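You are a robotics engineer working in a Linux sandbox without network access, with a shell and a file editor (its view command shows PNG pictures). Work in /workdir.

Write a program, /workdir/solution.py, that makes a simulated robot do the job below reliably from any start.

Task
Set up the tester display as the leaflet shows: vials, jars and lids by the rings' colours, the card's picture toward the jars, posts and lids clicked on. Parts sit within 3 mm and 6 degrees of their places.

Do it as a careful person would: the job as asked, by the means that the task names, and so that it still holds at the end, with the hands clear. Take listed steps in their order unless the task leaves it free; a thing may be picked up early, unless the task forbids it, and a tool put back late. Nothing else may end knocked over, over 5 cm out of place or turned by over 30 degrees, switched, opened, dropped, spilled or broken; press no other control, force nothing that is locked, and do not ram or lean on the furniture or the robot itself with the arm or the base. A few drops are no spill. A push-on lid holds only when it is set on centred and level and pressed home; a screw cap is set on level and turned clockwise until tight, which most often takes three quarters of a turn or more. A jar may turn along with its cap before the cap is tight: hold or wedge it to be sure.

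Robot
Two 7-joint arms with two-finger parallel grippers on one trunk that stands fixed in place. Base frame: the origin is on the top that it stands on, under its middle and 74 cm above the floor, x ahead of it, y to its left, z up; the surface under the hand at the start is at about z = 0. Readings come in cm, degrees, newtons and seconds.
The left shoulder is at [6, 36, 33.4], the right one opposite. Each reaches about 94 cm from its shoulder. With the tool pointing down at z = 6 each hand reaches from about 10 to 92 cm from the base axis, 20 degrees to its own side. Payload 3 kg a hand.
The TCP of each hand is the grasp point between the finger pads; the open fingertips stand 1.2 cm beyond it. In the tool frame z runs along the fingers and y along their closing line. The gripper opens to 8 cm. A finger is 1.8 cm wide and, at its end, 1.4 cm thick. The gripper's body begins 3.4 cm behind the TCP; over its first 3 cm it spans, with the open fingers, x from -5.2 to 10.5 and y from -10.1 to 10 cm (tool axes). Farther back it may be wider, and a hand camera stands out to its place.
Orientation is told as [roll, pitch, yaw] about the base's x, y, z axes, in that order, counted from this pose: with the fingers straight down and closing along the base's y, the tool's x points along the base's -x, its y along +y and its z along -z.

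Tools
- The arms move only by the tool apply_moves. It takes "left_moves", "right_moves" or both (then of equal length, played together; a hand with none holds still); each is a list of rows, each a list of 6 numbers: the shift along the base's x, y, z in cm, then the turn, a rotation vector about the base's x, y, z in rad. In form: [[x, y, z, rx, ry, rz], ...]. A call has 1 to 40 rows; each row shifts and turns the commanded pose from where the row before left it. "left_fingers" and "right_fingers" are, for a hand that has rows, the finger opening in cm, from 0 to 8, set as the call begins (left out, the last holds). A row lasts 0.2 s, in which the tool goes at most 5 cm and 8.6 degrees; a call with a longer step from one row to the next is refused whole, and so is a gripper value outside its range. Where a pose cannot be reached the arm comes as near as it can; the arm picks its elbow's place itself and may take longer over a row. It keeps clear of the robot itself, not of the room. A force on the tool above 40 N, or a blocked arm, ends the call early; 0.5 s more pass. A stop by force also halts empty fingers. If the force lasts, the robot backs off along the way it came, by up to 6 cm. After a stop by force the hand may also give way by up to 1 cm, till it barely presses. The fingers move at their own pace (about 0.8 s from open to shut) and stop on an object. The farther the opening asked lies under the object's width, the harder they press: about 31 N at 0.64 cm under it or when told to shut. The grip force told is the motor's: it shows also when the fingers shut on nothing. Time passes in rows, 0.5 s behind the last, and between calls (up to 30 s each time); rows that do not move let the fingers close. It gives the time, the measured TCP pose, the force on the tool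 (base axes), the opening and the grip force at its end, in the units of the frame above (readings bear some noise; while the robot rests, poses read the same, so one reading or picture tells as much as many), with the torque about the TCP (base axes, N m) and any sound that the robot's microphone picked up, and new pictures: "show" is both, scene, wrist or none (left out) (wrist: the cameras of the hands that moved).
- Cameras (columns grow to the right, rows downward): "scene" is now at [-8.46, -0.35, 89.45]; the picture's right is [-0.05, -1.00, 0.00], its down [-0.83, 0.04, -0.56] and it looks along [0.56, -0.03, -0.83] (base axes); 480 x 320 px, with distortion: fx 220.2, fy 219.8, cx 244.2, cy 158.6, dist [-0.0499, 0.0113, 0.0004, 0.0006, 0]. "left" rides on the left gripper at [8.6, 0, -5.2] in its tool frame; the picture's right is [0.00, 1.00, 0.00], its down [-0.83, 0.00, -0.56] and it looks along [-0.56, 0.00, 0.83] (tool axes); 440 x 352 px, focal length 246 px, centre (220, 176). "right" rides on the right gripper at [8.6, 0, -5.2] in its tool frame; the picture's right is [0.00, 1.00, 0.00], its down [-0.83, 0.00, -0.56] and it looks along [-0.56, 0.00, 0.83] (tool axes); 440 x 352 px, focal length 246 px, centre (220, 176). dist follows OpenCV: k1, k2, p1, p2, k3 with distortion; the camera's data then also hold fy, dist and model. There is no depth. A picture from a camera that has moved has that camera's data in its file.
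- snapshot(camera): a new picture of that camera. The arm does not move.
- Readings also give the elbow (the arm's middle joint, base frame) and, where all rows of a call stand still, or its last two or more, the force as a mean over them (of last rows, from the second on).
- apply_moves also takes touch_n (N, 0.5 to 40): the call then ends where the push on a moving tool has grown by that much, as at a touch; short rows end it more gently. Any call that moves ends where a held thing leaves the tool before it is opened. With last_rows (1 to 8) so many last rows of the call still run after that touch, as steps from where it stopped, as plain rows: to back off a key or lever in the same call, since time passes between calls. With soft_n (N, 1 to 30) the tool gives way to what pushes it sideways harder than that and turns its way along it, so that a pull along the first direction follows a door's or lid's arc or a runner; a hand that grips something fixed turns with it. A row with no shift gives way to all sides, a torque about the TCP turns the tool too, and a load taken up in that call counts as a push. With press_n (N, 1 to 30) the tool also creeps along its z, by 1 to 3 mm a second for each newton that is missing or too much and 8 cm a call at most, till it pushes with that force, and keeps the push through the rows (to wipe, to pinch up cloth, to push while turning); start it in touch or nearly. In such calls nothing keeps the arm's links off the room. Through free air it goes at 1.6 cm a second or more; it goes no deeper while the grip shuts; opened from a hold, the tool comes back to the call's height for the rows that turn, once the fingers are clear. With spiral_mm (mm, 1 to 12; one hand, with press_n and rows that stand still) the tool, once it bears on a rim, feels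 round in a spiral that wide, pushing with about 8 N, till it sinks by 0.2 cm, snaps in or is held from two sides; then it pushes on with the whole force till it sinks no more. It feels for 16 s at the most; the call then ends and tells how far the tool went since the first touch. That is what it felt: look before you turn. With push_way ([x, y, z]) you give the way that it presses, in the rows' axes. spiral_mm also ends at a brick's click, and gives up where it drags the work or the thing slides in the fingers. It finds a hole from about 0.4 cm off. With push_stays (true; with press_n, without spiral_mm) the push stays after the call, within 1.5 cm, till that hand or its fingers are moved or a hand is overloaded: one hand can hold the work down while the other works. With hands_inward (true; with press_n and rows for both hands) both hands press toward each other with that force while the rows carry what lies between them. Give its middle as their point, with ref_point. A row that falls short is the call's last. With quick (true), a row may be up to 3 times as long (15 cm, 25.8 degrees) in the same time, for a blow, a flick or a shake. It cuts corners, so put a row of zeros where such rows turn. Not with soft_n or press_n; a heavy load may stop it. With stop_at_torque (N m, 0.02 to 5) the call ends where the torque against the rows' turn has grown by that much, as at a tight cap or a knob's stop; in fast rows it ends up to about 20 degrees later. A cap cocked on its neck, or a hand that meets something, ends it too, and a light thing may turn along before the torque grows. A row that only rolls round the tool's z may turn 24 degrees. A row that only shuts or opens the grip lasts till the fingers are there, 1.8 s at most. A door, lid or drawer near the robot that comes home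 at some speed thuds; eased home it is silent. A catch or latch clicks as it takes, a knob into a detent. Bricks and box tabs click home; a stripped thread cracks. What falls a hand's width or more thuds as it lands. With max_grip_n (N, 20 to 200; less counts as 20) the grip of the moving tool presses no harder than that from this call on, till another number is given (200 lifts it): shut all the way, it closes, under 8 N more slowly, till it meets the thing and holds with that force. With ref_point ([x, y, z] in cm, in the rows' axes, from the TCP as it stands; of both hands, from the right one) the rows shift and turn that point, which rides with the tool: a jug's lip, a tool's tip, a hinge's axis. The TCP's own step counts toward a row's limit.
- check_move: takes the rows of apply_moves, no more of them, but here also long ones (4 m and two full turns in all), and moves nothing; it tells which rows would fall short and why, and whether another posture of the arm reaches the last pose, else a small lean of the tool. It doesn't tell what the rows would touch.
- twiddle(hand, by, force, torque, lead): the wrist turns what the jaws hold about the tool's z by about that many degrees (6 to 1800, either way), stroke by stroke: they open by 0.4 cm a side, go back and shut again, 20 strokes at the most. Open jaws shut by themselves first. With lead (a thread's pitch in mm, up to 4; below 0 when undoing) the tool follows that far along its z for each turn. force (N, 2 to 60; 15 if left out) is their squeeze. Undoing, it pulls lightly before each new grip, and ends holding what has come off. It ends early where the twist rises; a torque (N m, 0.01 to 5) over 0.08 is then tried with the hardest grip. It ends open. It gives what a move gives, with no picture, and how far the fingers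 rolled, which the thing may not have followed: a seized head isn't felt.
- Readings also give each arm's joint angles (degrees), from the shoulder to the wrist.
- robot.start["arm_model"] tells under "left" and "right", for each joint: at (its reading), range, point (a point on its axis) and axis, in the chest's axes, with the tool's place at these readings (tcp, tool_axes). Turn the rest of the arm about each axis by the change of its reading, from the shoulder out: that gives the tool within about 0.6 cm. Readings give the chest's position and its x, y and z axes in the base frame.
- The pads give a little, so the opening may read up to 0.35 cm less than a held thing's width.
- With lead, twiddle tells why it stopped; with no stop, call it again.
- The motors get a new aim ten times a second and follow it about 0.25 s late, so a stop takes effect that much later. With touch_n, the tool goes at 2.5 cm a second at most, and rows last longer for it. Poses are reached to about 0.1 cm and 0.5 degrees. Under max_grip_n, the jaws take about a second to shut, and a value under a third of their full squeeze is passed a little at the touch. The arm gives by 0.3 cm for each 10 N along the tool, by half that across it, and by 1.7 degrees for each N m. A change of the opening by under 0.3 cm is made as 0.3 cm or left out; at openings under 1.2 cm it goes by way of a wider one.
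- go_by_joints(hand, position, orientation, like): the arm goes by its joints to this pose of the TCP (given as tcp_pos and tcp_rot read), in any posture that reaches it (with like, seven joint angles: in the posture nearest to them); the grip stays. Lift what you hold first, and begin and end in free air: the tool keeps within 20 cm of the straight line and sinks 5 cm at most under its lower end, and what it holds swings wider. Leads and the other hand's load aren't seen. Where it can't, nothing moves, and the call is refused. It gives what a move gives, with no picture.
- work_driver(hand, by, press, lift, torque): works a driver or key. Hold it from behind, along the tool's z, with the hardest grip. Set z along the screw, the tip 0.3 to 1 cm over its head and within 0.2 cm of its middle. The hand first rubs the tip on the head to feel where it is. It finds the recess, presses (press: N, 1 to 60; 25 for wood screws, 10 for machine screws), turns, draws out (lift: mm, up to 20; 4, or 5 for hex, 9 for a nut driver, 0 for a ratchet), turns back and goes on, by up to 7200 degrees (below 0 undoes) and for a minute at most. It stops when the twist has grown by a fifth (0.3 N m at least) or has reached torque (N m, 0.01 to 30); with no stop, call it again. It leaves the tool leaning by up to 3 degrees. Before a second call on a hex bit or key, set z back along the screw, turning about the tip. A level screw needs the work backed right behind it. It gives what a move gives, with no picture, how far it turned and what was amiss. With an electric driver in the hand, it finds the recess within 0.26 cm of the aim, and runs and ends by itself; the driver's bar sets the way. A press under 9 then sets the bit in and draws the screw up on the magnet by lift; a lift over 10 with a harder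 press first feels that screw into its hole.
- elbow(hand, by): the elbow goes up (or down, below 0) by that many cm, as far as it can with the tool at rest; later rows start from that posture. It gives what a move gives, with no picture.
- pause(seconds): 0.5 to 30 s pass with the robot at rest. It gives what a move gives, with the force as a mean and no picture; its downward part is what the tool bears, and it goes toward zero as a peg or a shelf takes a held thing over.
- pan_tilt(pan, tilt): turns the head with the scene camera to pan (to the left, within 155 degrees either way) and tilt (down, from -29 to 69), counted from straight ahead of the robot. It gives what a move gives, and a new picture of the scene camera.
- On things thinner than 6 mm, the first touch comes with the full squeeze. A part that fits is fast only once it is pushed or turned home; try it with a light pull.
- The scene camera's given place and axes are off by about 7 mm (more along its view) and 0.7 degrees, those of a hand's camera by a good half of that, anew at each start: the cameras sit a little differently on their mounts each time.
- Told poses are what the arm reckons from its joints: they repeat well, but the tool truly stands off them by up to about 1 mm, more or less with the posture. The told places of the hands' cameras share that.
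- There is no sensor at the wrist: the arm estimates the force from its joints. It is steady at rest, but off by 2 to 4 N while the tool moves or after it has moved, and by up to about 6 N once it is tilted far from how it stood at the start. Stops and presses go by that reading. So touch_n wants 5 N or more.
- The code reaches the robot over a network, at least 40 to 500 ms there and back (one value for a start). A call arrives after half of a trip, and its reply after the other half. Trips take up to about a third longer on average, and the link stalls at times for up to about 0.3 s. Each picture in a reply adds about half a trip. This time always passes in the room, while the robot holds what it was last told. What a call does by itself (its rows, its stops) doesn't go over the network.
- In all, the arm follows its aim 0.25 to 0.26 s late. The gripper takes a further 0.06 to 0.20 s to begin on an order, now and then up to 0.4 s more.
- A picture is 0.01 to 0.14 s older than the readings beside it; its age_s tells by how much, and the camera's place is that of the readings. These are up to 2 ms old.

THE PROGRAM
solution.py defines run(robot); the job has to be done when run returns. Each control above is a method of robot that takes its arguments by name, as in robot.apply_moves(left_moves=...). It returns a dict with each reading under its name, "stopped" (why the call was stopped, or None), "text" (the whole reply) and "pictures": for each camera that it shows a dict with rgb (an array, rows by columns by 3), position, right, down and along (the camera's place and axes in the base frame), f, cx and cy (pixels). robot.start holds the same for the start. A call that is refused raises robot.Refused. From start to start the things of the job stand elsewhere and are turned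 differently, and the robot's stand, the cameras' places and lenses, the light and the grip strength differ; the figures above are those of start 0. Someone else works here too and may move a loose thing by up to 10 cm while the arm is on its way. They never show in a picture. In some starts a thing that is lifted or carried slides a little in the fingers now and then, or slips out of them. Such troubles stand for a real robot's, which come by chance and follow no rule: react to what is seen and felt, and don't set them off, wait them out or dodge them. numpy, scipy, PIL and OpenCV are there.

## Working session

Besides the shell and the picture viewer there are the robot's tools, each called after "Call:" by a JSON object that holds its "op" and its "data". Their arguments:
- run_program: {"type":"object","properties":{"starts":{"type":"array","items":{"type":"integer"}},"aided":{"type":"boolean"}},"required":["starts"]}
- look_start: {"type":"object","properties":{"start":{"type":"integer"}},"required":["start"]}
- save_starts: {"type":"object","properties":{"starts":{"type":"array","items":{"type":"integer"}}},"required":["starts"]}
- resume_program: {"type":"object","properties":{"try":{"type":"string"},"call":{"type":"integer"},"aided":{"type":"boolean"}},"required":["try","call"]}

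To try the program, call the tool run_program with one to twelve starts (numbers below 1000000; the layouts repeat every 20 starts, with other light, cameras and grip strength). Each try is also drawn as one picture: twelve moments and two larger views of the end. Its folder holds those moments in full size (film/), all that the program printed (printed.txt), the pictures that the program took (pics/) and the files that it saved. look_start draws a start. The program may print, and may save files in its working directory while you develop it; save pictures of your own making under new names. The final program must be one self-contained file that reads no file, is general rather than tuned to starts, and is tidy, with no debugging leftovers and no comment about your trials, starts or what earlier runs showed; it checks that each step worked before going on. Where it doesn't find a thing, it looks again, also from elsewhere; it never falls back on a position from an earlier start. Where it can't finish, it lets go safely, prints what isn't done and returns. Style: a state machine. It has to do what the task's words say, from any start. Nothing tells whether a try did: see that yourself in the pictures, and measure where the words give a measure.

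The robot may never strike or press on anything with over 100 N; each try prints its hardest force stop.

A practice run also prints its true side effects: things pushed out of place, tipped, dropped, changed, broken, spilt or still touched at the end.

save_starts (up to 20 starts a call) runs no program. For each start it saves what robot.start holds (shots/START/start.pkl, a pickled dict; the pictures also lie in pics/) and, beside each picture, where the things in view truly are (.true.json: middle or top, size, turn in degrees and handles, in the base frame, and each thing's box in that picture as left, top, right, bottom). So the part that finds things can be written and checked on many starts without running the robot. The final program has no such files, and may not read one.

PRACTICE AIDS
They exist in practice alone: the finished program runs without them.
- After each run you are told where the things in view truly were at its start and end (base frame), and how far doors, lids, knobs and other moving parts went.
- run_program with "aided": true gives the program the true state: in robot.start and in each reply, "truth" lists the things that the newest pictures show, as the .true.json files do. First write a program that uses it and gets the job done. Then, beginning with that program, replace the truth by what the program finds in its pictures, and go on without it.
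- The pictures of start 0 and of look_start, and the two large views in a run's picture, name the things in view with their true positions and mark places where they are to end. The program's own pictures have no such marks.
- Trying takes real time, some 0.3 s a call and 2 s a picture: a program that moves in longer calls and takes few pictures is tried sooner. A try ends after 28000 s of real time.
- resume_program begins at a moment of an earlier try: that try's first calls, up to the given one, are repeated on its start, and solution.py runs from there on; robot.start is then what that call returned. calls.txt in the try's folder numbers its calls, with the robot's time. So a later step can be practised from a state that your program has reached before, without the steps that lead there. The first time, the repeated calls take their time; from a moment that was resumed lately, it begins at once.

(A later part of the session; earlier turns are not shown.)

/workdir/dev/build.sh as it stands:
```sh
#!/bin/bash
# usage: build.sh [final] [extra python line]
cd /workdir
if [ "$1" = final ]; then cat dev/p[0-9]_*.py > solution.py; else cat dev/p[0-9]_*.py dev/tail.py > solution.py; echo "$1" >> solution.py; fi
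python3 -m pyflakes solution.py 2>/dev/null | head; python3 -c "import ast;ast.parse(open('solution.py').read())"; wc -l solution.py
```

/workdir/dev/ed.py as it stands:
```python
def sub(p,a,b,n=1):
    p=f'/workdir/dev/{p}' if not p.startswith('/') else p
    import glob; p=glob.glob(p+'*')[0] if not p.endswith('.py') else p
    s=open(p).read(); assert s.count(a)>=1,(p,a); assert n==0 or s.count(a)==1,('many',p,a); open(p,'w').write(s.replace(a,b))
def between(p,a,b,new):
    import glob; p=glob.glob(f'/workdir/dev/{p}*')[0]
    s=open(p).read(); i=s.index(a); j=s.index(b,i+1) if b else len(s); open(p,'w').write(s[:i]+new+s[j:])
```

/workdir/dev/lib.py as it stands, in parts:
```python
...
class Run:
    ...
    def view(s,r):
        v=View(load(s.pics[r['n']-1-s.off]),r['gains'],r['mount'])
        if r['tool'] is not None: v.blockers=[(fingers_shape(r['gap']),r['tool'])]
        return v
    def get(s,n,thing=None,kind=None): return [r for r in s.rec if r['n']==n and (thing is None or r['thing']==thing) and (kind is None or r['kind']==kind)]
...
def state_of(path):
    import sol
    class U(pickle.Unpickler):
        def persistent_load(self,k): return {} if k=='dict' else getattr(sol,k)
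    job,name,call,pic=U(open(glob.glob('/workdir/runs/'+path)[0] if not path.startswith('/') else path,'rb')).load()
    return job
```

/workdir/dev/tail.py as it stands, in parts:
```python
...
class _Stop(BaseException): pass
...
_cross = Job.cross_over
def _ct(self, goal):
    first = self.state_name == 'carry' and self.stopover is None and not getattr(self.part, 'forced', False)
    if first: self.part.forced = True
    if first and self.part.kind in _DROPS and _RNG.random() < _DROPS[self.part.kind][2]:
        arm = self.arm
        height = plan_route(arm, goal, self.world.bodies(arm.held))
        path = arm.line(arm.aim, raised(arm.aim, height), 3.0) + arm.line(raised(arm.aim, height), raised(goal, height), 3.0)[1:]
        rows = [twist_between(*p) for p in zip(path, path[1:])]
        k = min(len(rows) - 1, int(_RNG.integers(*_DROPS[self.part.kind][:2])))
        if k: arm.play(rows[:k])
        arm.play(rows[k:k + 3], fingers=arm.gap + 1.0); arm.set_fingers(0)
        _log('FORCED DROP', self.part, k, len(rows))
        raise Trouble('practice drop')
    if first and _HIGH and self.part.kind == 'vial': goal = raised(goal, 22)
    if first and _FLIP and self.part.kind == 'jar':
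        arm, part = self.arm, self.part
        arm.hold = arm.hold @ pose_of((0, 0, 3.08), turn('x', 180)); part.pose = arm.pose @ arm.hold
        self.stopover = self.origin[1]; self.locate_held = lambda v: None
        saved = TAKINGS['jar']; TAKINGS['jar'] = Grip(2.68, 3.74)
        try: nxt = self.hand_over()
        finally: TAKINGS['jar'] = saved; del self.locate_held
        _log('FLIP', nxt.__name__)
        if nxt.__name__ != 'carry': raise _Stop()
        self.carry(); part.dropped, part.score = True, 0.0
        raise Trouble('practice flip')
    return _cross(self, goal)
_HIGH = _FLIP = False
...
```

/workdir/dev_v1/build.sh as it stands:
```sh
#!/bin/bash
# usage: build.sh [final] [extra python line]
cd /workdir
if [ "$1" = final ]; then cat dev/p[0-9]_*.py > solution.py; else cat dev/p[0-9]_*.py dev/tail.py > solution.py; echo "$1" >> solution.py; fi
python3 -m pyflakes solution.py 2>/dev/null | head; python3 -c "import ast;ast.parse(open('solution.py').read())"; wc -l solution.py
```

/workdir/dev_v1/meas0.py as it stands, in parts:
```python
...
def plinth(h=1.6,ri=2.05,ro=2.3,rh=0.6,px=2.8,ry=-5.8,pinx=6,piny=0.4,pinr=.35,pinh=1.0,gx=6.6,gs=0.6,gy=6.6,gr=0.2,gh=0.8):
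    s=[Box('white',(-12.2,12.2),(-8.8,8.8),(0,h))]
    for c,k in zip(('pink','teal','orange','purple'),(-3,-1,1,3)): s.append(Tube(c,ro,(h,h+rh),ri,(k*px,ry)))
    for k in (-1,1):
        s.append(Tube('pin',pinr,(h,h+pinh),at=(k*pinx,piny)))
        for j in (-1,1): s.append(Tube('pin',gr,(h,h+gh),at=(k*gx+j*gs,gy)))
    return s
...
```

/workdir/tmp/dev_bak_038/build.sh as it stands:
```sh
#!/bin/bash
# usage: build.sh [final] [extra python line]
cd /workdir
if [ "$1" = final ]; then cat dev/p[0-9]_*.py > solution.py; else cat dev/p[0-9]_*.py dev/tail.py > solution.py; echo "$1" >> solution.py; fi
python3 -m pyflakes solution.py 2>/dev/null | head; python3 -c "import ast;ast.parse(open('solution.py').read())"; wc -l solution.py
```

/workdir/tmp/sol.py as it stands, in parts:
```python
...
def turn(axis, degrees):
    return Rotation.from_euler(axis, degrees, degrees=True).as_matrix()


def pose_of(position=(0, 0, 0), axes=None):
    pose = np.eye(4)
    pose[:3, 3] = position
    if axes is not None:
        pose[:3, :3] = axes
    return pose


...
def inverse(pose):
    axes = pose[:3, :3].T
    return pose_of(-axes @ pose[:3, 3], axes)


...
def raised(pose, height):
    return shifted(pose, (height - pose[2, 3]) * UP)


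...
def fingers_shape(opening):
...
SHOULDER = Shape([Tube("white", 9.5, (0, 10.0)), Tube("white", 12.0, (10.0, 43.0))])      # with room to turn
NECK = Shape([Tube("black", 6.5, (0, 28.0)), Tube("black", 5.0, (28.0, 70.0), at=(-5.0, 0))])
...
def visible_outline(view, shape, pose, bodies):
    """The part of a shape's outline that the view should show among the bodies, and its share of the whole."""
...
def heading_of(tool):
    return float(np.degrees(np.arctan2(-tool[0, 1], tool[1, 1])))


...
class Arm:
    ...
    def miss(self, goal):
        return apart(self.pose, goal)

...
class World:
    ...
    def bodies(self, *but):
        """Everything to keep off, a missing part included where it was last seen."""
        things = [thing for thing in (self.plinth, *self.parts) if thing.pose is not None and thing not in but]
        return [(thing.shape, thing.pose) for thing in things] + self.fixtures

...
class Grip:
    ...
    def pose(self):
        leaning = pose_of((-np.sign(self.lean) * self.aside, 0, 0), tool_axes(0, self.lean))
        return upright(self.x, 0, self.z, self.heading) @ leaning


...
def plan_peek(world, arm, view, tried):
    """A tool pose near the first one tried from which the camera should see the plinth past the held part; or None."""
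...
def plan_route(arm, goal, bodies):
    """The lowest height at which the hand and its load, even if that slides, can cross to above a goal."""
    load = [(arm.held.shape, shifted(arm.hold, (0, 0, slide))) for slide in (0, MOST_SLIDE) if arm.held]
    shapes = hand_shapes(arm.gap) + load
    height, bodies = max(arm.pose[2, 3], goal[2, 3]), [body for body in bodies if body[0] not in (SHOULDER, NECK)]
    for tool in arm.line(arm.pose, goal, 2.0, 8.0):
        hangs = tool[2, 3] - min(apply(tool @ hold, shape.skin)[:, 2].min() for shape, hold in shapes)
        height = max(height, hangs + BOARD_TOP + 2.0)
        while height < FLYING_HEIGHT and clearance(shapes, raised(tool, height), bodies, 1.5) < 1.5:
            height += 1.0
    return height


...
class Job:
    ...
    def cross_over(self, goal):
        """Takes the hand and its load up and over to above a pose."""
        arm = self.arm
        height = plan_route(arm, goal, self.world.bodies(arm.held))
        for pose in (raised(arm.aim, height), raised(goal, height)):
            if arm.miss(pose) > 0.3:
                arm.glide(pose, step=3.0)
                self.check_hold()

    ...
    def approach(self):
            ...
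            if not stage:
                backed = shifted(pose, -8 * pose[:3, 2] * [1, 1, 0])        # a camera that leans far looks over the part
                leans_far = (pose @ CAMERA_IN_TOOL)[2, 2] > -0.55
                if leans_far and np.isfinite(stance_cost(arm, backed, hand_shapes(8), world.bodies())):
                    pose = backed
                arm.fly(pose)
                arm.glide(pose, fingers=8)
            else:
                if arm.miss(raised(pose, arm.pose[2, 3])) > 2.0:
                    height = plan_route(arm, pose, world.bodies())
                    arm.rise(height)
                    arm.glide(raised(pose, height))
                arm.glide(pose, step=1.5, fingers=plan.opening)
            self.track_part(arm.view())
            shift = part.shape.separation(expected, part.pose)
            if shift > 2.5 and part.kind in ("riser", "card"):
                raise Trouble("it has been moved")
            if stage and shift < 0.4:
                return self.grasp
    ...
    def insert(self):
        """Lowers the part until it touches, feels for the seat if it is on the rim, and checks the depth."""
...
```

```bash
cd /workdir/dev; python3 - <<'E'
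from ed import *
sub('p6','''    height, bodies = max(arm.pose[2, 3], goal[2, 3]), [body for body in bodies if body[0] not in (SHOULDER, NECK)]''',
'''    height, bodies = goal[2, 3], [body for body in bodies if body[0] not in (SHOULDER, NECK)]''')
sub('p7','''        for pose in (raised(arm.aim, height), raised(goal, height)):''','''        for pose in (raised(arm.aim, max(height, arm.aim[2, 3])), raised(goal, height)):''')
sub('p7','''                if arm.miss(raised(pose, arm.pose[2, 3])) > 2.0:
                    height = plan_route(arm, pose, world.bodies())
''','''                level = raised(pose, arm.pose[2, 3])
                if arm.miss(level) > 2.0:
                    height = plan_route(arm, level, world.bodies())
''')
sub('/workdir/dev/tail.py','''        if nxt.__name__ != 'carry': raise _Stop()
''','''        if nxt.__name__ != 'carry':
            arm.hold = arm.hold @ pose_of((0, 0, 3.08), turn('x', 180)); part.pose = arm.pose @ arm.hold; self.stopover = None
            return _cross(self, goal)
''')
sub('/workdir/dev/tail.py',"        height = plan_route(arm, goal, self.world.bodies(arm.held))\n","        height = max(arm.aim[2, 3], plan_route(arm, goal, self.world.bodies(arm.held)))\n")
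E
./build.sh "_STOP = lambda job, name: job.setbacks > 14; _HIGH = _FLIP = True
GRIPS['vial'] = [Grip(4.0, 2.2, lean=48, aside=0.55), Grip(4.0, 2.2, lean=43, aside=0.55)] + [Grip(g.z, g.width, g.x, g.heading, g.lean, g.aside, g.cost + 3) for g in GRIPS['vial']]"
```

```text
2274 solution.py
```

Call:
{"op": "run_program", "data": {"starts": [54,51,80,44]}}

```text
start 54: the program ran to its end; ended at 1103 s after 550 calls; force stops 0; side effects: none; picture: runs/041_start54/film.png
truly, at the start (base frame, cm): display plinth middle [52.1, -2.0, 1.3], turned 82.0 degrees; display riser middle [46.3, -31.9, 2.6], turned 91.0 degrees; header card middle [36.0, -32.0, 4.8], turned 91.0 degrees; pink serum vial middle [56.6, -30.1, 3.8], turned 68.0 degrees; pink cream jar middle [67.9, 20.3, 1.6], turned 155.0 degrees; teal serum vial middle [40.6, -38.0, 3.8], turned -48.0 degrees; teal cream jar middle [67.3, 28.1, 1.6], turned -132.0 degrees; orange serum vial middle [57.7, -23.4, 3.8], turned 91.0 degrees; orange cream jar middle [52.0, 20.5, 2.2], turned 90.0 degrees; purple serum vial middle [57.8, -34.6, 3.8], turned 91.0 degrees; purple cream jar middle [53.1, 27.3, 2.2], turned -28.0 degrees; card post middle [41.0, 35.5, 4.6], turned 90.0 degrees; card post middle [52.0, 35.5, 4.6], turned 90.0 degrees; pink jar lid middle [38.0, 27.7, 1.3], turned 90.0 degrees; teal jar lid middle [38.0, 20.5, 1.3], turned 90.0 degrees; orange jar lid middle [45.0, 27.7, 1.3], turned 90.0 degrees
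truly, at the end (base frame, cm): display plinth middle [52.1, -1.9, 1.3], turned 82.0 degrees; display riser middle [50.6, -1.8, 3.4], turned -98.0 degrees; header card middle [45.1, -0.9, 11.8], turned 82.0 degrees; pink cream jar middle [56.2, -11.3, 3.0], turned 127.0 degrees; teal serum vial middle [50.1, -4.7, 7.4], turned -43.0 degrees; teal cream jar middle [57.1, -5.7, 3.0], turned -91.0 degrees; orange serum vial middle [51.1, 1.1, 7.4], turned 120.0 degrees; orange cream jar middle [57.9, 0.2, 3.0], turned -178.0 degrees; purple serum vial middle [51.9, 6.8, 7.4], turned 121.0 degrees; purple cream jar middle [58.7, 5.9, 3.0], turned 74.0 degrees; card post middle [44.0, -7.9, 5.4], turned 82.0 degrees; card post middle [46.0, 6.0, 5.4], turned 82.0 degrees; pink jar lid middle [56.2, -11.3, 4.5], turned 45.0 degrees; teal jar lid middle [57.1, -5.7, 4.5], turned 91.0 degrees; orange jar lid middle [57.9, 0.2, 4.5], turned 72.0 degrees; purple jar lid middle [58.7, 5.9, 4.5], turned -116.0 degrees
post: set
post: set
riser: set
card: set
purple vial: set
pink vial: set
orange vial: set
teal vial: set
carry (purple jar): practice flip
purple jar: set
carry (orange jar): practice flip
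orange jar: set
pink jar: set
teal jar: set
orange lid: set
pink lid: set
teal lid: set
purple lid: set
The display is set up.
calls 550 pics 121 sim 1103s real 1454s

start 51: the program ran to its end; ended at 1430 s after 622 calls; force stops 0; side effects: none; picture: runs/041_start51/film.png
truly, at the start (base frame, cm): display plinth middle [52.1, -6.9, 1.3], turned 151.0 degrees; display riser middle [42.4, -34.0, 2.6], turned -85.0 degrees; header card middle [36.2, -37.5, 4.8], turned 90.0 degrees; pink serum vial middle [55.1, -33.4, 3.8], turned 84.0 degrees; pink cream jar middle [64.9, 20.2, 1.6], turned -37.0 degrees; teal serum vial middle [60.1, -49.4, 3.8], turned -54.0 degrees; teal cream jar middle [59.0, 22.7, 2.2], turned 90.0 degrees; orange serum vial middle [57.2, -27.2, 3.8], turned -109.0 degrees; orange cream jar middle [52.0, 15.5, 2.2], turned 90.0 degrees; purple serum vial middle [65.6, -38.5, 3.2], turned 116.0 degrees; purple cream jar middle [52.8, 24.5, 2.2], turned -142.0 degrees; card post middle [41.0, 30.5, 4.6], turned 90.0 degrees; card post middle [52.0, 30.5, 4.6], turned 90.0 degrees; pink jar lid middle [38.0, 22.7, 1.3], turned 90.0 degrees; teal jar lid middle [38.0, 15.5, 1.3], turned 90.0 degrees; orange jar lid middle [45.0, 22.7, 1.3], turned 90.0 degrees
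truly, at the end (base frame, cm): display plinth middle [52.1, -7.1, 1.3], turned 151.0 degrees; display riser middle [51.5, -8.3, 3.4], turned -29.0 degrees; header card middle [48.6, -13.3, 11.8], turned 151.0 degrees; pink serum vial middle [59.1, -12.5, 7.4], turned 143.0 degrees; pink cream jar middle [62.4, -6.5, 3.0], turned -81.0 degrees; teal serum vial middle [54.0, -9.7, 7.4], turned 6.0 degrees; teal cream jar middle [52.5, 16.2, 2.2], turned 54.0 degrees; orange serum vial middle [48.9, -6.9, 7.4], turned -19.0 degrees; orange cream jar middle [52.2, -0.8, 3.0], turned 150.0 degrees; purple serum vial middle [43.9, -4.0, 7.4], turned 176.0 degrees; purple cream jar middle [49.2, 25.0, 2.5], turned 24.0 degrees; card post middle [42.5, -9.9, 5.4], turned 151.0 degrees; card post middle [54.7, -16.7, 5.4], turned 151.0 degrees; pink jar lid middle [38.0, 22.7, 1.3], turned 90.0 degrees; teal jar lid middle [38.0, 15.5, 1.3], turned 90.0 degrees; orange jar lid middle [44.8, 22.2, 1.3], turned 87.0 degrees
post: set
post: set
riser: set
card: set
pink vial: set
purple vial: set
orange vial: set
teal vial: set
carry (purple jar): the right hand does not reach its goal
approach (purple jar): no grip is free and in reach
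carry (orange jar): practice flip
orange jar: set
carry (teal jar): the right hand does not reach its goal
approach (teal jar): no grip is free and in reach
pink jar: set
approach (teal jar): no grip is free and in reach
approach (purple jar): no grip is free and in reach
approach (teal jar): it is not where it was
approach (purple jar): it is not where it was
approach (teal jar): it does not stay in place
approach (purple jar): it is not where it was
approach (teal jar): no grip is free and in reach
approach (purple jar): it is not where it was
approach (teal jar): it does not stay in place
carry (purple jar): the left hand was stopped: stopped in row 14 (left hand): the held thing left the tool; the commanded pose is now the measured one
stopped early
calls 620 pics 135 sim 1430s real 1963s

start 80: the program ran to its end; ended at 1097 s after 565 calls; force stops 0; side effects: none; picture: runs/041_start80/film.png
truly, at the start (base frame, cm): display plinth middle [55.2, -2.2, 1.3], turned -70.0 degrees; display riser middle [48.0, -27.7, 2.6], turned 134.0 degrees; header card middle [36.2, -32.5, 4.8], turned 90.0 degrees; pink serum vial middle [67.5, -27.8, 3.2], turned 174.0 degrees; pink cream jar middle [68.4, 22.5, 1.6], turned -172.0 degrees; teal serum vial middle [58.1, -44.6, 3.8], turned -179.0 degrees; teal cream jar middle [61.7, 28.4, 2.2], turned -111.0 degrees; orange serum vial middle [67.3, -22.3, 1.1], turned 96.0 degrees; orange cream jar middle [52.0, 20.5, 2.2], turned 90.0 degrees; purple serum vial middle [66.9, -34.3, 3.2], turned -44.0 degrees; purple cream jar middle [52.0, 27.7, 2.2], turned 90.0 degrees; card post middle [41.0, 35.5, 4.6], turned 90.0 degrees; card post middle [52.0, 35.5, 4.6], turned 90.0 degrees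; pink jar lid middle [38.0, 27.7, 1.3], turned 90.0 degrees; teal jar lid middle [38.0, 20.5, 1.3], turned 90.0 degrees; orange jar lid middle [45.0, 27.7, 1.3], turned 90.0 degrees
truly, at the end (base frame, cm): display plinth middle [55.2, -2.2, 1.3], turned -70.0 degrees; display riser middle [56.4, -1.7, 3.4], turned 110.0 degrees; header card middle [61.8, 0.2, 11.8], turned -70.0 degrees; pink serum vial middle [53.5, 6.5, 7.4], turned 174.0 degrees; pink cream jar middle [47.1, 4.0, 3.0], turned 169.0 degrees; teal serum vial middle [55.4, 1.0, 7.4], turned -134.0 degrees; teal cream jar middle [49.0, -1.4, 3.0], turned -141.0 degrees; orange serum vial middle [57.4, -4.4, 7.4], turned 78.0 degrees; orange cream jar middle [51.0, -6.9, 3.0], turned -33.0 degrees; purple serum vial middle [59.3, -10.0, 7.4], turned -44.0 degrees; purple cream jar middle [53.0, -12.3, 3.0], turned 19.0 degrees; card post middle [64.2, -6.4, 5.4], turned 110.0 degrees; card post middle [59.5, 6.7, 5.4], turned 110.0 degrees; pink jar lid middle [47.1, 4.0, 4.5], turned 76.0 degrees; teal jar lid middle [49.0, -1.4, 4.5], turned 45.0 degrees; orange jar lid middle [51.0, -6.9, 4.5], turned 61.0 degrees
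post: set
post: set
riser: set
card: set
teal vial: set
purple vial: set
pink vial: set
orange vial: set
carry (orange jar): practice flip
orange jar: set
teal jar: set
pink jar: set
carry (purple jar): practice flip
purple jar: set
purple lid: set
pink lid: set
teal lid: set
orange lid: set
The display is set up.
calls 563 pics 122 sim 1097s real 1474s

start 44: the program ran to its end; ended at 1387 s after 607 calls; force stops 0; side effects: none; picture: runs/041_start44/film.png
truly, at the start (base frame, cm): display plinth middle [54.3, -6.2, 1.3], turned 170.0 degrees; display riser middle [48.9, -32.8, 2.6], turned -99.0 degrees; header card middle [35.8, -38.0, 4.8], turned 92.0 degrees; pink serum vial middle [67.3, -27.6, 3.2], turned 4.0 degrees; pink cream jar middle [67.6, 11.1, 1.6], turned -6.0 degrees; teal serum vial middle [54.3, -48.0, 3.8], turned 68.0 degrees; teal cream jar middle [64.5, 21.8, 1.9], turned -22.0 degrees; orange serum vial middle [58.3, -28.5, 3.8], turned -167.0 degrees; orange cream jar middle [52.0, 15.5, 2.2], turned 90.0 degrees; purple serum vial middle [66.6, -43.5, 1.1], turned -90.0 degrees; purple cream jar middle [52.0, 22.7, 2.2], turned 90.0 degrees; card post middle [41.0, 30.5, 4.6], turned 90.0 degrees; card post middle [52.0, 30.5, 4.6], turned 90.0 degrees; pink jar lid middle [38.0, 22.7, 1.3], turned 90.0 degrees; teal jar lid middle [38.8, 14.6, 1.3], turned 178.0 degrees; orange jar lid middle [45.0, 22.7, 1.3], turned 90.0 degrees
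truly, at the end (base frame, cm): display plinth middle [54.3, -6.2, 1.3], turned 170.0 degrees; display riser middle [54.1, -7.5, 3.4], turned -10.0 degrees; header card middle [53.0, -13.2, 11.8], turned 170.0 degrees; pink serum vial middle [62.7, -9.1, 7.4], turned 34.0 degrees; pink cream jar middle [63.8, -2.3, 3.0], turned 66.0 degrees; teal serum vial middle [57.0, -8.0, 7.4], turned 114.0 degrees; teal cream jar middle [58.1, -1.3, 3.0], turned -97.0 degrees; orange serum vial middle [51.3, -6.9, 7.4], turned 148.0 degrees; orange cream jar middle [52.4, -0.3, 3.0], turned 155.0 degrees; purple serum vial middle [45.6, -5.9, 7.4], turned -152.0 degrees; purple cream jar middle [46.6, 0.7, 3.0], turned 163.0 degrees; card post middle [59.9, -14.4, 5.4], turned 170.0 degrees; card post middle [46.2, -11.9, 5.4], turned -10.0 degrees; pink jar lid middle [63.8, -2.3, 4.5], turned 58.0 degrees; teal jar lid middle [58.1, -1.3, 4.5], turned -107.0 degrees; orange jar lid middle [52.4, -0.3, 4.5], turned 120.0 degrees
post: set
post: set
riser: set
card: set
purple vial: set
pink vial: set
orange vial: set
teal vial: set
carry (purple jar): practice flip
purple jar: set
carry (pink jar): practice flip
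approach (pink jar): it is not where it was
pink jar: set
carry (orange jar): practice flip
orange jar: set
teal jar: set
purple lid: set
orange lid: set
teal lid: set
pink lid: set
The display is set up.
calls 603 pics 125 sim 1387s real 1665s
```

```bash
cd /workdir/runs/041_start51; grep -n "TROUBLE\|FLIP" log.txt | cut -c1-160; n=$(grep -n "TROUBLE" log.txt | head -1 | cut -d: -f1); sed -n "$((n-20)),$((n+40))p" log.txt | cut -c1-260
```

```text
552:[285   512s r 649] !! TROUBLE hand_over purple jar the right hand does not reach its goal
553:[285   512s r 649] !! TROUBLE carry purple jar the right hand does not reach its goal
586:[300   549s r 699] !! TROUBLE approach purple jar no grip is free and in reach
626:[321   604s r 766] FLIP carry
633:[326   615s r 780] !! TROUBLE carry orange jar practice flip
752:[388   760s r 951] !! TROUBLE hand_over teal jar the right hand does not reach its goal
753:[388   760s r 951] !! TROUBLE carry teal jar the right hand does not reach its goal
788:[404   798s r 998] !! TROUBLE approach teal jar no grip is free and in reach
816:[414   823s r1026] FLIP put_back
862:[433   858s r1069] !! TROUBLE approach teal jar no grip is free and in reach
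880:[439   875s r1087] !! TROUBLE approach purple jar no grip is free and in reach
1199:[466   965s r1201] !! TROUBLE approach teal jar it is not where it was
1552:[503  1063s r1331] !! TROUBLE approach purple jar it is not where it was
1883:[527  1125s r1445] !! TROUBLE approach teal jar it does not stay in place
2323:[543  1186s r1564] !! TROUBLE approach purple jar it is not where it was
2357:[556  1215s r1595] !! TROUBLE approach teal jar no grip is free and in reach
2719:[568  1275s r1683] !! TROUBLE approach purple jar it is not where it was
3142:[593  1348s r1837] !! TROUBLE approach teal jar it does not stay in place
3517:[620  1430s r1963] !! TROUBLE carry purple jar the left hand was stopped: stopped in row 14 (left hand): the held thing left the tool; the commanded pose i
[270   480s r 607]     apply l 7 {'touch_n': 9} [52.8, 24.4, 2.99] [0.0, -8.0, -60.6] F [-0.2, 1.9, 0.6] g 5.01 J [8, 26, 7, 141, 20, 8, -66] ez 58.38  
[271   482s r 609]     apply l 1 {'left_fingers': 0.0} [52.8, 24.39, 2.97] [0.0, -8.0, -60.6] F [-0.2, 1.4, 0.5] g 3.67 J [8, 26, 7, 141, 20, 8, -66] ez 58.39  
[272   483s r 611]     apply l 4  [52.78, 24.34, 5.99] [0.0, -8.0, -60.6] F [-0.5, 1.3, -0.7] g 3.67 J [10, 20, 5, 143, 18, 12, -64] ez 60.2  
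[272   483s r 611] == carry purple jar 
[272   483s r 611] == hand_over purple jar 
[273   485s r 614]     apply l 7  [52.72, 24.43, 33.96] [0.0, -7.9, -60.6] F [0.1, 1.2, -0.6] g 3.67 J [10, -14, 2, 135, 8, 55, -53] ez 66.09  
[274   490s r 620]     go_by l 0  [53.99, -0.83, 38.02] [97.7, -44.6, 169.1] F [-4.8, -0.7, -0.6] g 3.67 J [19, 9, 0, 125, 103, 84, -181] ez 63.3  
[275   490s r 621]     pic 67 left
[276   493s r 625]     go_by r 0  [54.02, -14.68, 38.03] [90.4, -44.9, 0.1] F [-0.7, -0.5, 0.9] g 2.79 J [-2, 1, 3, 134, 90, 90, -89] ez 64.9  
[277   494s r 626]     apply r 2 {'right_fingers': 6.34} [54.02, -6.74, 37.99] [90.5, -44.9, 0.1] F [-1.1, -1.7, 1.2] g 6.29 J [4, 2, 8, 132, 98, 82, -89] ez 64.7  
[278   496s r 629]     apply r 8 {'touch_n': 9} [54.03, -2.72, 37.95] [90.5, -44.9, 0.0] F [-0.5, -1.0, 1.1] g 6.29 J [6, 4, 11, 130, 101, 78, -90] ez 64.37  
[279   498s r 631]     apply r 1 {'right_fingers': 0.0} [54.02, -2.74, 37.96] [90.5, -44.9, 0.0] F [-0.6, -1.1, 1.6] g 3.67 J [6, 4, 11, 130, 101, 78, -90] ez 64.37  
[280   500s r 633]     apply l 1 {'left_fingers': 8.0} [53.99, -0.82, 37.99] [97.6, -44.6, 169.2] F [-4.9, -1.3, -0.8] g 8.0 J [19, 9, 0, 125, 103, 84, -181] ez 63.3  
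[281   501s r 635]     apply l 6  [55.12, 11.08, 36.86] [97.5, -44.6, 169.3] F [-4.5, -0.6, -0.8] g 8.0 J [10, 8, -6, 128, 93, 96, -182] ez 63.49  
[282   506s r 641]     go_by l 0  [42.06, 61.2, 41.98] [0.2, 0.1, 35.0] F [1.3, 1.1, 1.1] g 8.0 J [-35, -22, 0, 128, 0, 73, 0] ez 65.81  
[283   509s r 645]     go_by r 0  [51.63, 12.71, 38.03] [-21.7, -49.6, 160.4] F [-1.1, -1.8, 1.7] g 3.67 J [27, 24, 8, 87, 49, 83, -128] ez 58.89  
[284   511s r 648]     apply r 17  [52.13, 18.41, 35.81] [-7.7, -25.5, -171.1] F [-0.7, -0.7, 0.9] g 3.67 J [41, 57, 8, 27, 16, 112, -137] ez 43.81  
[284   511s r 648]       TEXT 40.6, 56.9, 8.1, 26.6, 15.7, 111.9, -137.3] | right_elbow: [28.71, -14.99, 43.81] | right hand out of reach, approached as far as the arm can: row 9 (row 9: the arm is stretched; short by 0.5 cm and 3.0 degrees) | right joints all
[285   512s r 649]     apply r 9  [52.0, 18.6, 35.67] [-7.3, -24.0, -169.3] F [-0.5, -0.6, 0.8] g 3.67 J [40, 56, 11, 28, 12, 111, -139] ez 44.4  
[285   512s r 649]       TEXT  [40.3, 55.9, 10.8, 28.5, 11.9, 110.6, -138.8] | right_elbow: [28.4, -15.0, 44.4] | right hand out of reach, approached as far as the arm can: row 1 (row 1: the arm is stretched; short by 0.5 cm and 3.0 degrees) | right joints all
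[285   512s r 649] !! TROUBLE hand_over purple jar the right hand does not reach its goal
[285   512s r 649] !! TROUBLE carry purple jar the right hand does not reach its goal
[285   512s r 649] == recover purple jar h31.81 off [ 3.75 16.69]
[286   513s r 650]     apply r 1  [52.03, 18.58, 35.69] [-7.3, -24.0, -169.3] F [-0.6, -0.7, 0.8] g 3.67 J [40, 56, 11, 28, 12, 111, -139] ez 44.4  
[286   513s r 650] == draw_back purple jar 
[287   513s r 651]     pic 68 right
[287   513s r 652]   match 68 plinth q0.99 v0.23 (52.20,-7.09,-0.02) y151.3 t0.1 d [ 0.13 -0.11 -0.04]
[287   513s r 652] == put_back purple jar 
[288   517s r 658]     apply r 9  [52.91, 24.38, 12.09] [0.2, 0.1, -135.8] F [0.0, 0.8, 0.3] g 3.67 J [48, 54, 6, 67, -6, 59, -169] ez 45.18  
[289   519s r 661]     apply r 9 {'touch_n': 15} [52.84, 24.3, 7.81] [0.2, -0.1, -135.8] F [-0.7, 0.5, 0.4] g 3.67 J [48, 58, 7, 66, -7, 56, -169] ez 43.1  
[290   524s r 667]     apply r 23 {'touch_n': 7.0} [52.84, 24.32, 3.34] [0.2, -0.1, -135.8] F [-0.2, 0.2, 0.4] g 3.67 J [48, 63, 7, 64, -8, 54, -169] ez 40.3 STOP stopped in row 22 (right hand): the force on the tool changed by as much as was asked; the comman
[291   525s r 669]     apply r 1 {'right_fingers': 6.34} [52.85, 24.32, 3.33] [0.2, -0.1, -135.8] F [0.0, 0.6, 0.1] g 6.36 J [48, 63, 7, 64, -8, 54, -169] ez 40.3  
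[292   527s r 670]     apply r 4  [52.83, 24.33, 10.73] [0.2, -0.1, -135.8] F [-0.1, 0.3, -1.7] g 6.36 J [47, 55, 8, 67, -8, 58, -168] ez 44.6  
[292   527s r 670] == choose_part purple jar 
[292   527s r 671]   plan pink jar (64.94,20.12,0.10) y-4.0 t0.9 ('left', (2.35, 3.74, 0.0, 0.0, 8, 0.0, 0.0), -64, -109, np.float64(2.34)) 1.5s
[292   527s r 673]   plan teal jar (59.02,22.59,0.68) y-1.3 t0.8 ('left', (2.35, 3.74, 0.0, 0.0, 8, 0.0, 0.0), -61, -121, np.float64(2.31)) 1.5s
[292   527s r 674]   plan orange jar (51.97,15.42,0.73) y-1.9 t0.5 ('left', (2.35, 3.74, 0.0, 0.0, 8, 0.0, 0.0), -122, -122, np.float64(2.24)) 1.5s
[292   527s r 676]   plan purple jar (52.79,24.37,0.66) y-135.6 t0.0 ('left', (2.35, 3.74, 0.0, 0.0, 8, 0.0, 0.0), -61, -106, np.float64(2.19)) 1.5s
[292   527s r 676] == approach purple jar 
[292   527s r 677]   plan purple jar (52.79,24.37,0.66) y-135.6 t0.0 ('left', (2.35, 3.74, 0.0, 0.0, 8, 0.0, 0.0), -61, -106, np.float64(2.19)) 1.4s
[293   536s r 683]     apply r 6  [52.83, 24.32, 33.97] [0.2, 0.0, -135.8] F [-0.3, -0.8, -0.4] g 6.36 J [47, 47, 11, 47, -8, 87, -169] ez 48.8  
[294   541s r 687]     go_by r 0  [42.02, -61.26, 42.03] [0.2, -0.2, -34.8] F [0.5, 0.1, 0.3] g 6.36 J [-34, -22, -1, 128, 0, 73, 0] ez 65.79  
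[295   543s r 689]     go_by l 0  [52.79, 24.33, 33.94] [-0.1, -7.7, -60.9] F [-1.0, 1.7, 0.4] g 8.0 J [12, -14, 1, 134, 7, 55, -53] ez 66.09  
[296   545s r 690]     apply l 6 {'left_fingers': 8.0} [52.82, 24.33, 13.83] [-0.1, -7.9, -60.7] F [0.2, 0.1, 0.5] g 8.0 J [12, 8, 2, 144, 14, 24, -60] ez 63.58  
[297   545s r 691]     pic 69 left
[297   545s r 691]   match 69 purple jar q0.54 v1.00 (52.82,24.41,1.97) y-133.2 t14.5 d [0.04 0.03 1.31]
[297   545s r 692]   find 69 purple jar q0.00 v0.00 
[297   545s r 693]   plan purple jar (52.82,24.41,1.97) y-133.2 t14.5 ('left', (2.35, 3.74, 0.0, 0.0, 8, 0.0, 0.0), -43, -118, np.float64(2.33)) 0.7s
[298   548s r 695]     apply l 4  [52.34, 24.73, 13.87] [1.7, -22.4, -43.8] F [-0.7, 0.2, 0.5] g 8.0 J [6, 7, 13, 148, 60, 7, -82] ez 63.79  
[299   549s r 696]     apply l 5 {'left_fingers': 5.04} [52.39, 24.77, 7.61] [1.7, -22.4, -43.8] F [-0.3, 1.0, 1.0] g 5.01 J [0, 20, 22, 140, 88, 0, -113] ez 60.4  
[300   549s r 697]     pic 70 left
[300   549s r 697]   match 70 purple jar q0.43 v1.00 (53.08,24.15,1.30) y-134.1 t4.5 d [ 0.26 -0.26 -0.66]
[300   549s r 698]   find 70 purple jar q0.64 v1.00 (52.54,24.78,1.96) y129.5 t92.7
[300   549s r 699]   plan purple jar (52.54,24.78,1.96) y-141.0 t92.7 None 0.5s
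[300   549s r 699] !! TROUBLE approach purple jar no grip is free and in reach
[300   549s r 699] == recover purple jar 
[301   553s r 701]     apply l 1 {'left_fingers': 5.609999999999999} [52.35, 24.75, 7.6] [1.7, -22.4, -43.8] F [0.1, 1.6, 1.1] g 5.6 J [0, 20, 22, 140, 88, 0, -113] ez 60.4  
[302   556s r 704]     apply l 14  [52.34, 24.75, 34.04] [1.7, -22.3, -43.8] F [-0.6, 1.9, 0.4] g 5.6 J [1, -21, 11, 146, 24, 38, -48] ez 65.81  
[302   556s r 704] == choose_part purple jar 
[302   556s r 706]   plan pink jar (64.95,20.12,0.08) y-3.8 t0.7 ('left', (2.35, 3.74, 0.0, 0.0, 8, 0.0, 0.0), -64, -109, np.float64(2.34)) 1.5s
[302   556s r 707]   plan teal jar (59.02,22.58,0.67) y-1.3 t0.5 ('left', (2.35, 3.74, 0.0, 0.0, 8, 0.0, 0.0), -46, -121, np.float64(2.35)) 1.5s
```

```bash
cd /workdir/runs; for s in 54 51 80 44; do echo "-- $s"; grep "  plan .* vial" 041_start$s/log.txt | grep -v None | grep " 4[38], 0.55" | awk '{print $4,$5,$6,$7}' | sort | uniq -c | sort -rn | head -3;  grep -c "plinth q.* v0.0" 041_start$s/log.txt; done; n=$(grep -n "== align teal vial" 041_start54/log.txt | head -1 | cut -d: -f1); sed -n "$((n-4)),$((n+36))p" 041_start54/log.txt | cut -c1-200
```

```text
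-- 54
0
-- 51
0
-- 80
4
-- 44
      2 430] plan purple vial
      1 442] plan purple vial
4
[244   445s r 542]     apply r 4  [40.49, -38.07, 7.29] [0.1, -10.2, 172.1] F [0.0, 0.5, -0.3] g 2.09 J [-1, 6, -3, 159, 2, 26, -178] ez 64.01  
[244   445s r 542] == carry teal vial 
[245   446s r 544]     apply r 5  [40.46, -38.09, 21.95] [0.1, -10.2, 172.1] F [-0.3, 0.8, -0.5] g 2.09 J [-1, -20, -3, 156, 0, 54, -175] ez 65.89  
[246   450s r 549]     apply r 12  [50.29, -4.76, 22.0] [0.1, -10.2, 172.2] F [-1.3, 0.4, 1.3] g 2.09 J [19, 11, 15, 121, 4, 56, -141] ez 62.9  
[246   450s r 549] == align teal vial 
[247   450s r 549]     pic 61 right
[247   450s r 549]   held teal vial q0.79 v0.67 meas [-0.18  0.08  0.07  0.45 -1.22 -0.08] sd [0.11 0.07 0.09 0.69 0.75 0.88] used [-0.06  0.04  0.03  0.13 -0.24 -0.02]
[247   450s r 549]   match 61 plinth q0.99 v0.27 (52.09,-2.04,0.00) y81.8 t0.1 d [ 0.01  0.02 -0.01]
[247   450s r 550]   match 61 riser q0.82 v0.76 (50.76,-1.89,1.47) y81.8 t0.2 d [ 0.    0.01 -0.  ]
[248   455s r 556]     apply r 21 {'touch_n': 15} [50.32, -4.81, 11.43] [0.0, -9.7, 172.1] F [-1.3, 0.7, 0.7] g 2.09 J [19, 22, 14, 123, 1, 42, -140] ez 59.6  
[249   455s r 557]     pic 62 right
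[249   455s r 557]   held teal vial q0.83 v0.72 meas [-0.26  0.04  0.3   0.03  3.48  0.  ] sd [0.12 0.07 0.1  0.72 1.03 0.89] used [-0.07  0.01  0.06  0.01  0.33 -0.  ]
[249   455s r 557]   match 62 plinth q0.96 v0.33 (52.09,-2.01,0.03) y81.7 t0.2 d [0.   0.03 0.02]
[249   455s r 558]   match 62 riser q0.86 v0.75 (50.74,-1.87,1.48) y81.8 t0.0 d [-0.02 -0.01 -0.01]
[250   457s r 560]     apply r 4 {'touch_n': 15} [50.51, -4.83, 9.95] [0.1, -10.2, 172.1] F [-0.4, 0.6, -0.6] g 2.09 J [19, 24, 14, 123, 1, 41, -140] ez 58.78  
[251   457s r 561]     pic 63 right
[251   457s r 561]   held teal vial q0.87 v0.65 meas [-0.1  -0.    0.11 -0.09  0.44  0.02] sd [0.12 0.07 0.09 0.69 0.81 0.88] used [-0.02 -0.    0.03 -0.01  0.07  0.  ]
[251   457s r 561]   match 63 plinth q0.96 v0.33 (52.09,-2.02,0.05) y81.7 t0.1 d [ 0.   -0.01  0.02]
[251   457s r 562]   match 63 riser q0.84 v0.69 (50.73,-1.88,1.49) y81.8 t0.1 d [-0.01  0.01 -0.01]
[251   457s r 562] == insert teal vial 
[252   459s r 564]     apply r 1  [50.48, -4.79, 9.53] [0.1, -10.3, 172.1] F [-1.4, 0.0, 1.2] g 2.09 J [19, 25, 14, 123, 1, 41, -140] ez 58.59  
[253   460s r 565]     apply r 1  [50.56, -4.81, 9.36] [0.1, -10.3, 172.1] F [-1.4, 0.0, 0.6] g 2.09 J [19, 25, 14, 122, 1, 41, -140] ez 58.49  
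[254   462s r 567]     apply r 8 {'touch_n': 7.0} [50.5, -4.77, 9.04] [0.1, -10.3, 172.1] F [-1.1, 1.5, 0.6] g 2.09 J [19, 26, 14, 122, 1, 40, -140] ez 58.4 STOP stopped in row 4 (right hand): the for
[255   480s r 611]     apply r 1 {'press_n': 10, 'push_way': [0, 0, -1], 'spiral_mm': 3} [50.13, -4.68, 7.87] [-0.1, -9.9, 172.9] F [6.2, 4.9, 7.0] g 2.09 J [18, 27, 16, 123, -1, 38, -140] ez 58.0  
[255   480s r 611]       TEXT ap: 2.09 | right_finger_force: 32.3 | right_joint angles: [18.2, 26.9, 15.6, 123.2, -1.0, 38.3, -139.5] | right_elbow: [25.59, -27.2, 58.0] | right joints allow a turn ab
[256   482s r 614]     apply r 3 {'press_n': 2, 'push_way': [0, 0, -1]} [50.04, -4.7, 7.89] [-0.3, -9.9, 173.5] F [4.5, 4.9, 2.9] g 2.09 J [18, 27, 16, 123, -1, 38, -140] ez 58.01  
[256   482s r 614] == release teal vial h-0.10 off [-0.44  0.04]
[257   483s r 616]     apply r 1 {'right_fingers': 3.3000000000000003} [50.04, -4.7, 7.87] [-0.3, -9.9, 173.5] F [-0.6, 0.4, 0.2] g 3.29 J [18, 27, 16, 123, -1, 38, -140] ez 58.01  
[258   485s r 618]     apply r 5  [49.87, -4.94, 17.31] [0.2, -10.3, 173.4] F [-0.4, 0.5, 1.2] g 3.29 J [16, 16, 18, 123, 2, 50, -141] ez 61.81  
[258   485s r 618] == verify teal vial h-0.12 off [-0.44  0.04]
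[259   485s r 618]     pic 64 right
[259   485s r 618]   match 64 plinth q0.98 v0.27 (52.01,-2.01,0.02) y81.6 t0.1 d [-0.08  0.01 -0.03]
[259   485s r 619]   match 64 riser q0.84 v0.71 (50.55,-1.86,1.48) y81.6 t0.1 d [-0.1   0.01  0.02]
[259   485s r 619]   match 64 teal vial q0.91 v0.83 (49.96,-4.75,4.24) y173.2 t1.2 d [-0.17 -0.02 -0.04]
[259   485s r 619] == choose_part teal vial 
[259   485s r 620]   plan pink jar (67.94,20.35,0.12) y-13.0 t0.3 ('left', (2.35, 3.74, 0.0, 0.0, 8, 0.0, 0.0), -163, 167, np.float64(2.32)) 1.4s
[259   485s r 622]   plan teal jar (67.35,28.22,0.09) y-10.7 t0.5 ('left', (2.35, 3.74, 0.0, 0.0, 8, 0.0, 0.0), -161, 169, np.float64(2.29)) 1.4s
[259   485s r 623]   plan orange jar (52.02,20.52,0.72) y-1.3 t0.5 ('left', (2.35, 3.74, 0.0, 0.0, 8, 0.0, 0.0), -151, 164, np.float64(2.26)) 1.4s
[259   485s r 625]   plan purple jar (53.08,27.28,0.61) y-1.1 t0.1 ('left', (2.35, 3.74, 0.0, 0.0, 8, 0.0, 0.0), -151, 164, np.float64(2.25)) 1.4s
[259   485s r 625] == approach purple jar 
[259   485s r 626]   plan purple jar (53.08,27.28,0.61) y-1.1 t0.1 ('left', (2.35, 3.74, 0.0, 0.0, 8, 0.0, 0.0), -151, 164, np.float64(2.25)) 1.4s
```

```bash
cd /workdir/runs; for s in 80 44; do echo "-- $s"; grep -n "plinth q.* v0.0" 041_start$s/log.txt | cut -c1-150; done; n=$(grep -n "plinth q.* v0.0" 041_start44/log.txt | head -1 | cut -d: -f1); sed -n "$((n-8)),$((n+30))p" 041_start44/log.txt | cut -c1-200
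cat > /workdir/tmp/tpk.py <<'E'
import sys; sys.path.insert(0,'/workdir/dev')
from lib import *
R=Run('038_start54')
job=state_of('038_start54/state_0404.pkl'); arm=job.arm; w=job.world
r=R.get(87,'plinth')[0]; v=R.view(r); arm.pose=arm.aim=r['tool']; arm.held.pose=arm.pose@arm.hold
tried=[arm.pose]
for k in range(3):
    t=time.time(); p=plan_peek(w,arm,v,tried)
    ahead=copy(v); ahead.pose=p@inverse(arm.pose)@v.pose
    iv=visible_outline(ahead,w.plinth.shape,w.plinth.pose,[(fingers_shape(arm.gap),p),(arm.held.shape,p@arm.hold)]+w.bodies(w.plinth,arm.held))[1]
    print(p[:3,3],heading_of(p),round(float(np.degrees(np.arccos(-p[2,2])))),'in view',round(iv,2),'route',plan_route(arm,p,w.bodies(arm.held)),round(time.time()-t,1)); tried.append(p)
E
cd /workdir/dev; python3 /workdir/tmp/tpk.py
```

```text
-- 80
872:[261   510s r 692]   match 62 plinth q1.00 v0.03 (55.05,-2.12,-0.07) y-70.3 t0.0 d [-0.17  0.22 -0.06]
877:[263   517s r 701]   match 63 plinth q1.00 v0.09 (55.03,-2.12,-0.04) y-70.3 t0.0 d [-0.19  0.21 -0.03]
882:[265   519s r 705]   match 64 plinth q1.00 v0.09 (55.01,-2.16,-0.05) y-70.3 t0.0 d [-0.21  0.18 -0.04]
893:[271   528s r 716]   match 65 plinth q1.00 v0.06 (55.05,-2.18,0.00) y-70.2 t0.0 d [-0.17  0.15  0.01]
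-- 44
364:[183   395s r 469]   match 43 plinth q0.00 v0.00 (54.29,-6.13,0.00) y170.0 t0.0 d [0.   0.   0.01]
376:[189   406s r 486]   match 45 plinth q1.00 v0.01 (54.36,-6.24,-0.00) y170.1 t0.0 d [ 0.09 -0.04 -0.08]
381:[191   409s r 490]   match 46 plinth q1.00 v0.04 (54.28,-6.16,-0.05) y170.0 t0.1 d [ 0.01  0.04 -0.12]
392:[197   418s r 502]   match 47 plinth q1.00 v0.01 (54.32,-6.11,-0.01) y169.9 t0.0 d [ 0.05  0.09 -0.08]
[179   382s r 451]     apply r 4  [67.46, -43.62, 4.73] [0.4, 40.3, 0.1] F [-0.8, 2.1, -2.8] g 2.07 J [-6, 63, 0, 60, -3, 97, -5] ez 40.4  
[179   382s r 451] == carry purple vial 
[180   385s r 454]     apply r 7  [67.41, -43.57, 25.03] [0.4, 40.3, 0.1] F [-0.3, 2.4, -1.7] g 2.07 J [-5, 49, 0, 55, -4, 116, -6] ez 48.02  
[181   394s r 466]     apply r 40  [46.65, -7.14, 25.03] [-0.1, -43.5, -131.4] F [-0.7, 1.4, -1.1] g 2.07 J [13, 27, 30, 97, -16, 104, -181] ez 58.41  
[182   395s r 468]     apply r 2  [45.63, -5.35, 25.0] [0.1, -47.9, -119.8] F [-0.3, 0.4, -0.7] g 2.07 J [17, 30, 32, 94, -22, 108, -186] ez 57.3  
[182   395s r 468] == align purple vial 
[183   395s r 469]     pic 43 right
[183   395s r 469]   held purple vial q0.86 v0.86 meas [-0.12  0.02  0.06 -0.33  3.77  0.36] sd [0.11 0.07 0.1  0.82 0.75 0.77] used [-0.06  0.    0.04 -0.05  3.18  0.06]
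[183   395s r 469]   match 43 plinth q0.00 v0.00 (54.29,-6.13,0.00) y170.0 t0.0 d [0.   0.   0.01]
[183   395s r 469]   match 43 riser q0.00 v0.00 (54.05,-7.51,1.39) y170.0 t0.0 d [0. 0. 0.]
[184   398s r 473]     apply r 6  [42.1, 7.03, 24.98] [0.1, 0.1, -119.5] F [0.3, -2.3, -0.6] g 2.07 J [10, 10, 41, 122, -8, 51, -185] ez 63.39  
[185   400s r 475]     apply r 1 {'touch_n': 15} [42.11, 7.03, 24.97] [0.0, 0.1, -119.4] F [0.3, -2.0, -0.6] g 2.07 J [10, 10, 41, 122, -8, 51, -185] ez 63.39  
[186   400s r 476]     pic 44 right
[186   400s r 476]   held purple vial q0.94 v0.83 meas [-0.18 -0.03 -0.04 -0.3  -0.05  0.37] sd [0.11 0.07 0.1  0.82 0.74 0.77] used [-0.06 -0.01 -0.03 -0.05  0.02  0.07]
[186   400s r 476]   match 44 plinth q0.87 v0.67 (54.26,-6.19,0.08) y169.9 t0.1 d [-0.03 -0.07  0.09]
[186   400s r 476]   match 44 riser q0.90 v0.83 (54.04,-7.60,1.47) y169.9 t0.0 d [ 0.03 -0.03 -0.  ]
[187   403s r 480]     apply r 7  [45.73, -5.21, 16.92] [-0.3, -51.1, -119.1] F [-1.5, 2.1, -1.3] g 2.07 J [20, 39, 29, 94, -25, 104, -183] ez 53.51  
[188   406s r 484]     apply r 11 {'touch_n': 15} [45.77, -5.22, 11.95] [-0.3, -51.0, -119.3] F [0.2, 1.6, 1.6] g 2.07 J [20, 44, 28, 94, -27, 100, -182] ez 51.3  
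[189   406s r 485]     pic 45 right
[189   406s r 486]   held purple vial q0.92 v0.83 meas [-0.03  0.01  0.06 -0.23  0.19  0.29] sd [0.11 0.07 0.1  0.82 0.75 0.77] used [-0.01 -0.    0.02 -0.03  0.07  0.04]
[189   406s r 486]   match 45 plinth q1.00 v0.01 (54.36,-6.24,-0.00) y170.1 t0.0 d [ 0.09 -0.04 -0.08]
[189   406s r 486]   match 45 riser q0.88 v0.46 (54.04,-7.49,1.42) y170.2 t0.2 d [-0.    0.11 -0.06]
[190   409s r 489]     apply r 4 {'touch_n': 15} [45.78, -5.15, 10.22] [-0.4, -50.9, -119.3] F [-0.7, 0.6, 0.4] g 2.07 J [20, 46, 28, 93, -27, 99, -181] ez 50.4  
[191   409s r 490]     pic 46 right
[191   409s r 490]   held purple vial q0.92 v0.84 meas [-0.02  0.01  0.03 -0.3   0.41  0.37] sd [0.11 0.07 0.1  0.82 0.73 0.77] used [-0.   -0.    0.01 -0.03  0.1   0.04]
[191   409s r 490]   match 46 plinth q1.00 v0.04 (54.28,-6.16,-0.05) y170.0 t0.1 d [ 0.01  0.04 -0.12]
[191   409s r 490]   match 46 riser q0.83 v0.47 (54.03,-7.51,1.42) y170.1 t0.3 d [-0.01 -0.03  0.  ]
[191   409s r 490] == insert purple vial 
[192   411s r 493]     apply r 1  [45.78, -5.08, 9.76] [-0.1, -51.5, -119.5] F [-1.4, -0.1, 1.2] g 2.07 J [21, 46, 27, 92, -28, 99, -181] ez 49.9  
[193   412s r 494]     apply r 1  [45.9, -5.14, 9.68] [-0.1, -51.4, -119.5] F [-2.6, 1.1, -0.1] g 2.07 J [21, 46, 27, 92, -28, 99, -181] ez 49.88  
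[194   415s r 498]     apply r 8 {'touch_n': 7.0} [45.89, -5.22, 8.27] [-0.1, -51.4, -119.5] F [0.4, 1.1, 2.8] g 2.07 J [21, 48, 27, 92, -28, 98, -181] ez 49.11 STOP stopped in row 8 (right hand): the
[194   415s r 498] == release purple vial h0.14 off [-0.04  0.01]
[195   416s r 500]     apply r 1 {'right_fingers': 4.800000000000001} [45.89, -5.22, 8.27] [-0.1, -51.4, -119.5] F [0.5, 1.4, 2.3] g 4.78 J [21, 48, 27, 92, -28, 98, -181] ez 49.11  
[196   418s r 502]     apply r 5  [45.91, -5.19, 17.59] [-0.1, -51.3, -119.5] F [-1.2, 2.5, -1.3] g 4.78 J [19, 39, 30, 93, -25, 106, -183] ez 53.6  
[196   418s r 502] == verify purple vial h0.14 off [-0.04  0.01]
[197   418s r 502]     pic 47 right
[197   418s r 502]   match 47 plinth q1.00 v0.01 (54.32,-6.11,-0.01) y169.9 t0.0 d [ 0.05  0.09 -0.08]
[197   418s r 502]   match 47 riser q0.00 v0.00 (54.06,-7.29,1.45) y170.9 t0.2 d [0.02 0.23 0.03]
[198   421s r 504]     apply r 5  [45.88, -5.22, 34.07] [-0.1, -51.3, -119.5] F [0.6, 1.2, -1.0] g 4.78 J [19, 29, 33, 84, -23, 123, -189] ez 57.82  
[50.64 -5.49 20.07] 176.27419761796057 0 in view 0.69 route 20.07 0.1
[50.64 -5.49 28.07] 176.27419761796057 0 in view 0.72 route 28.07 0.4
[51.22  3.49 20.07] 176.27419761796057 0 in view 0.7 route 20.07 0.4
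```

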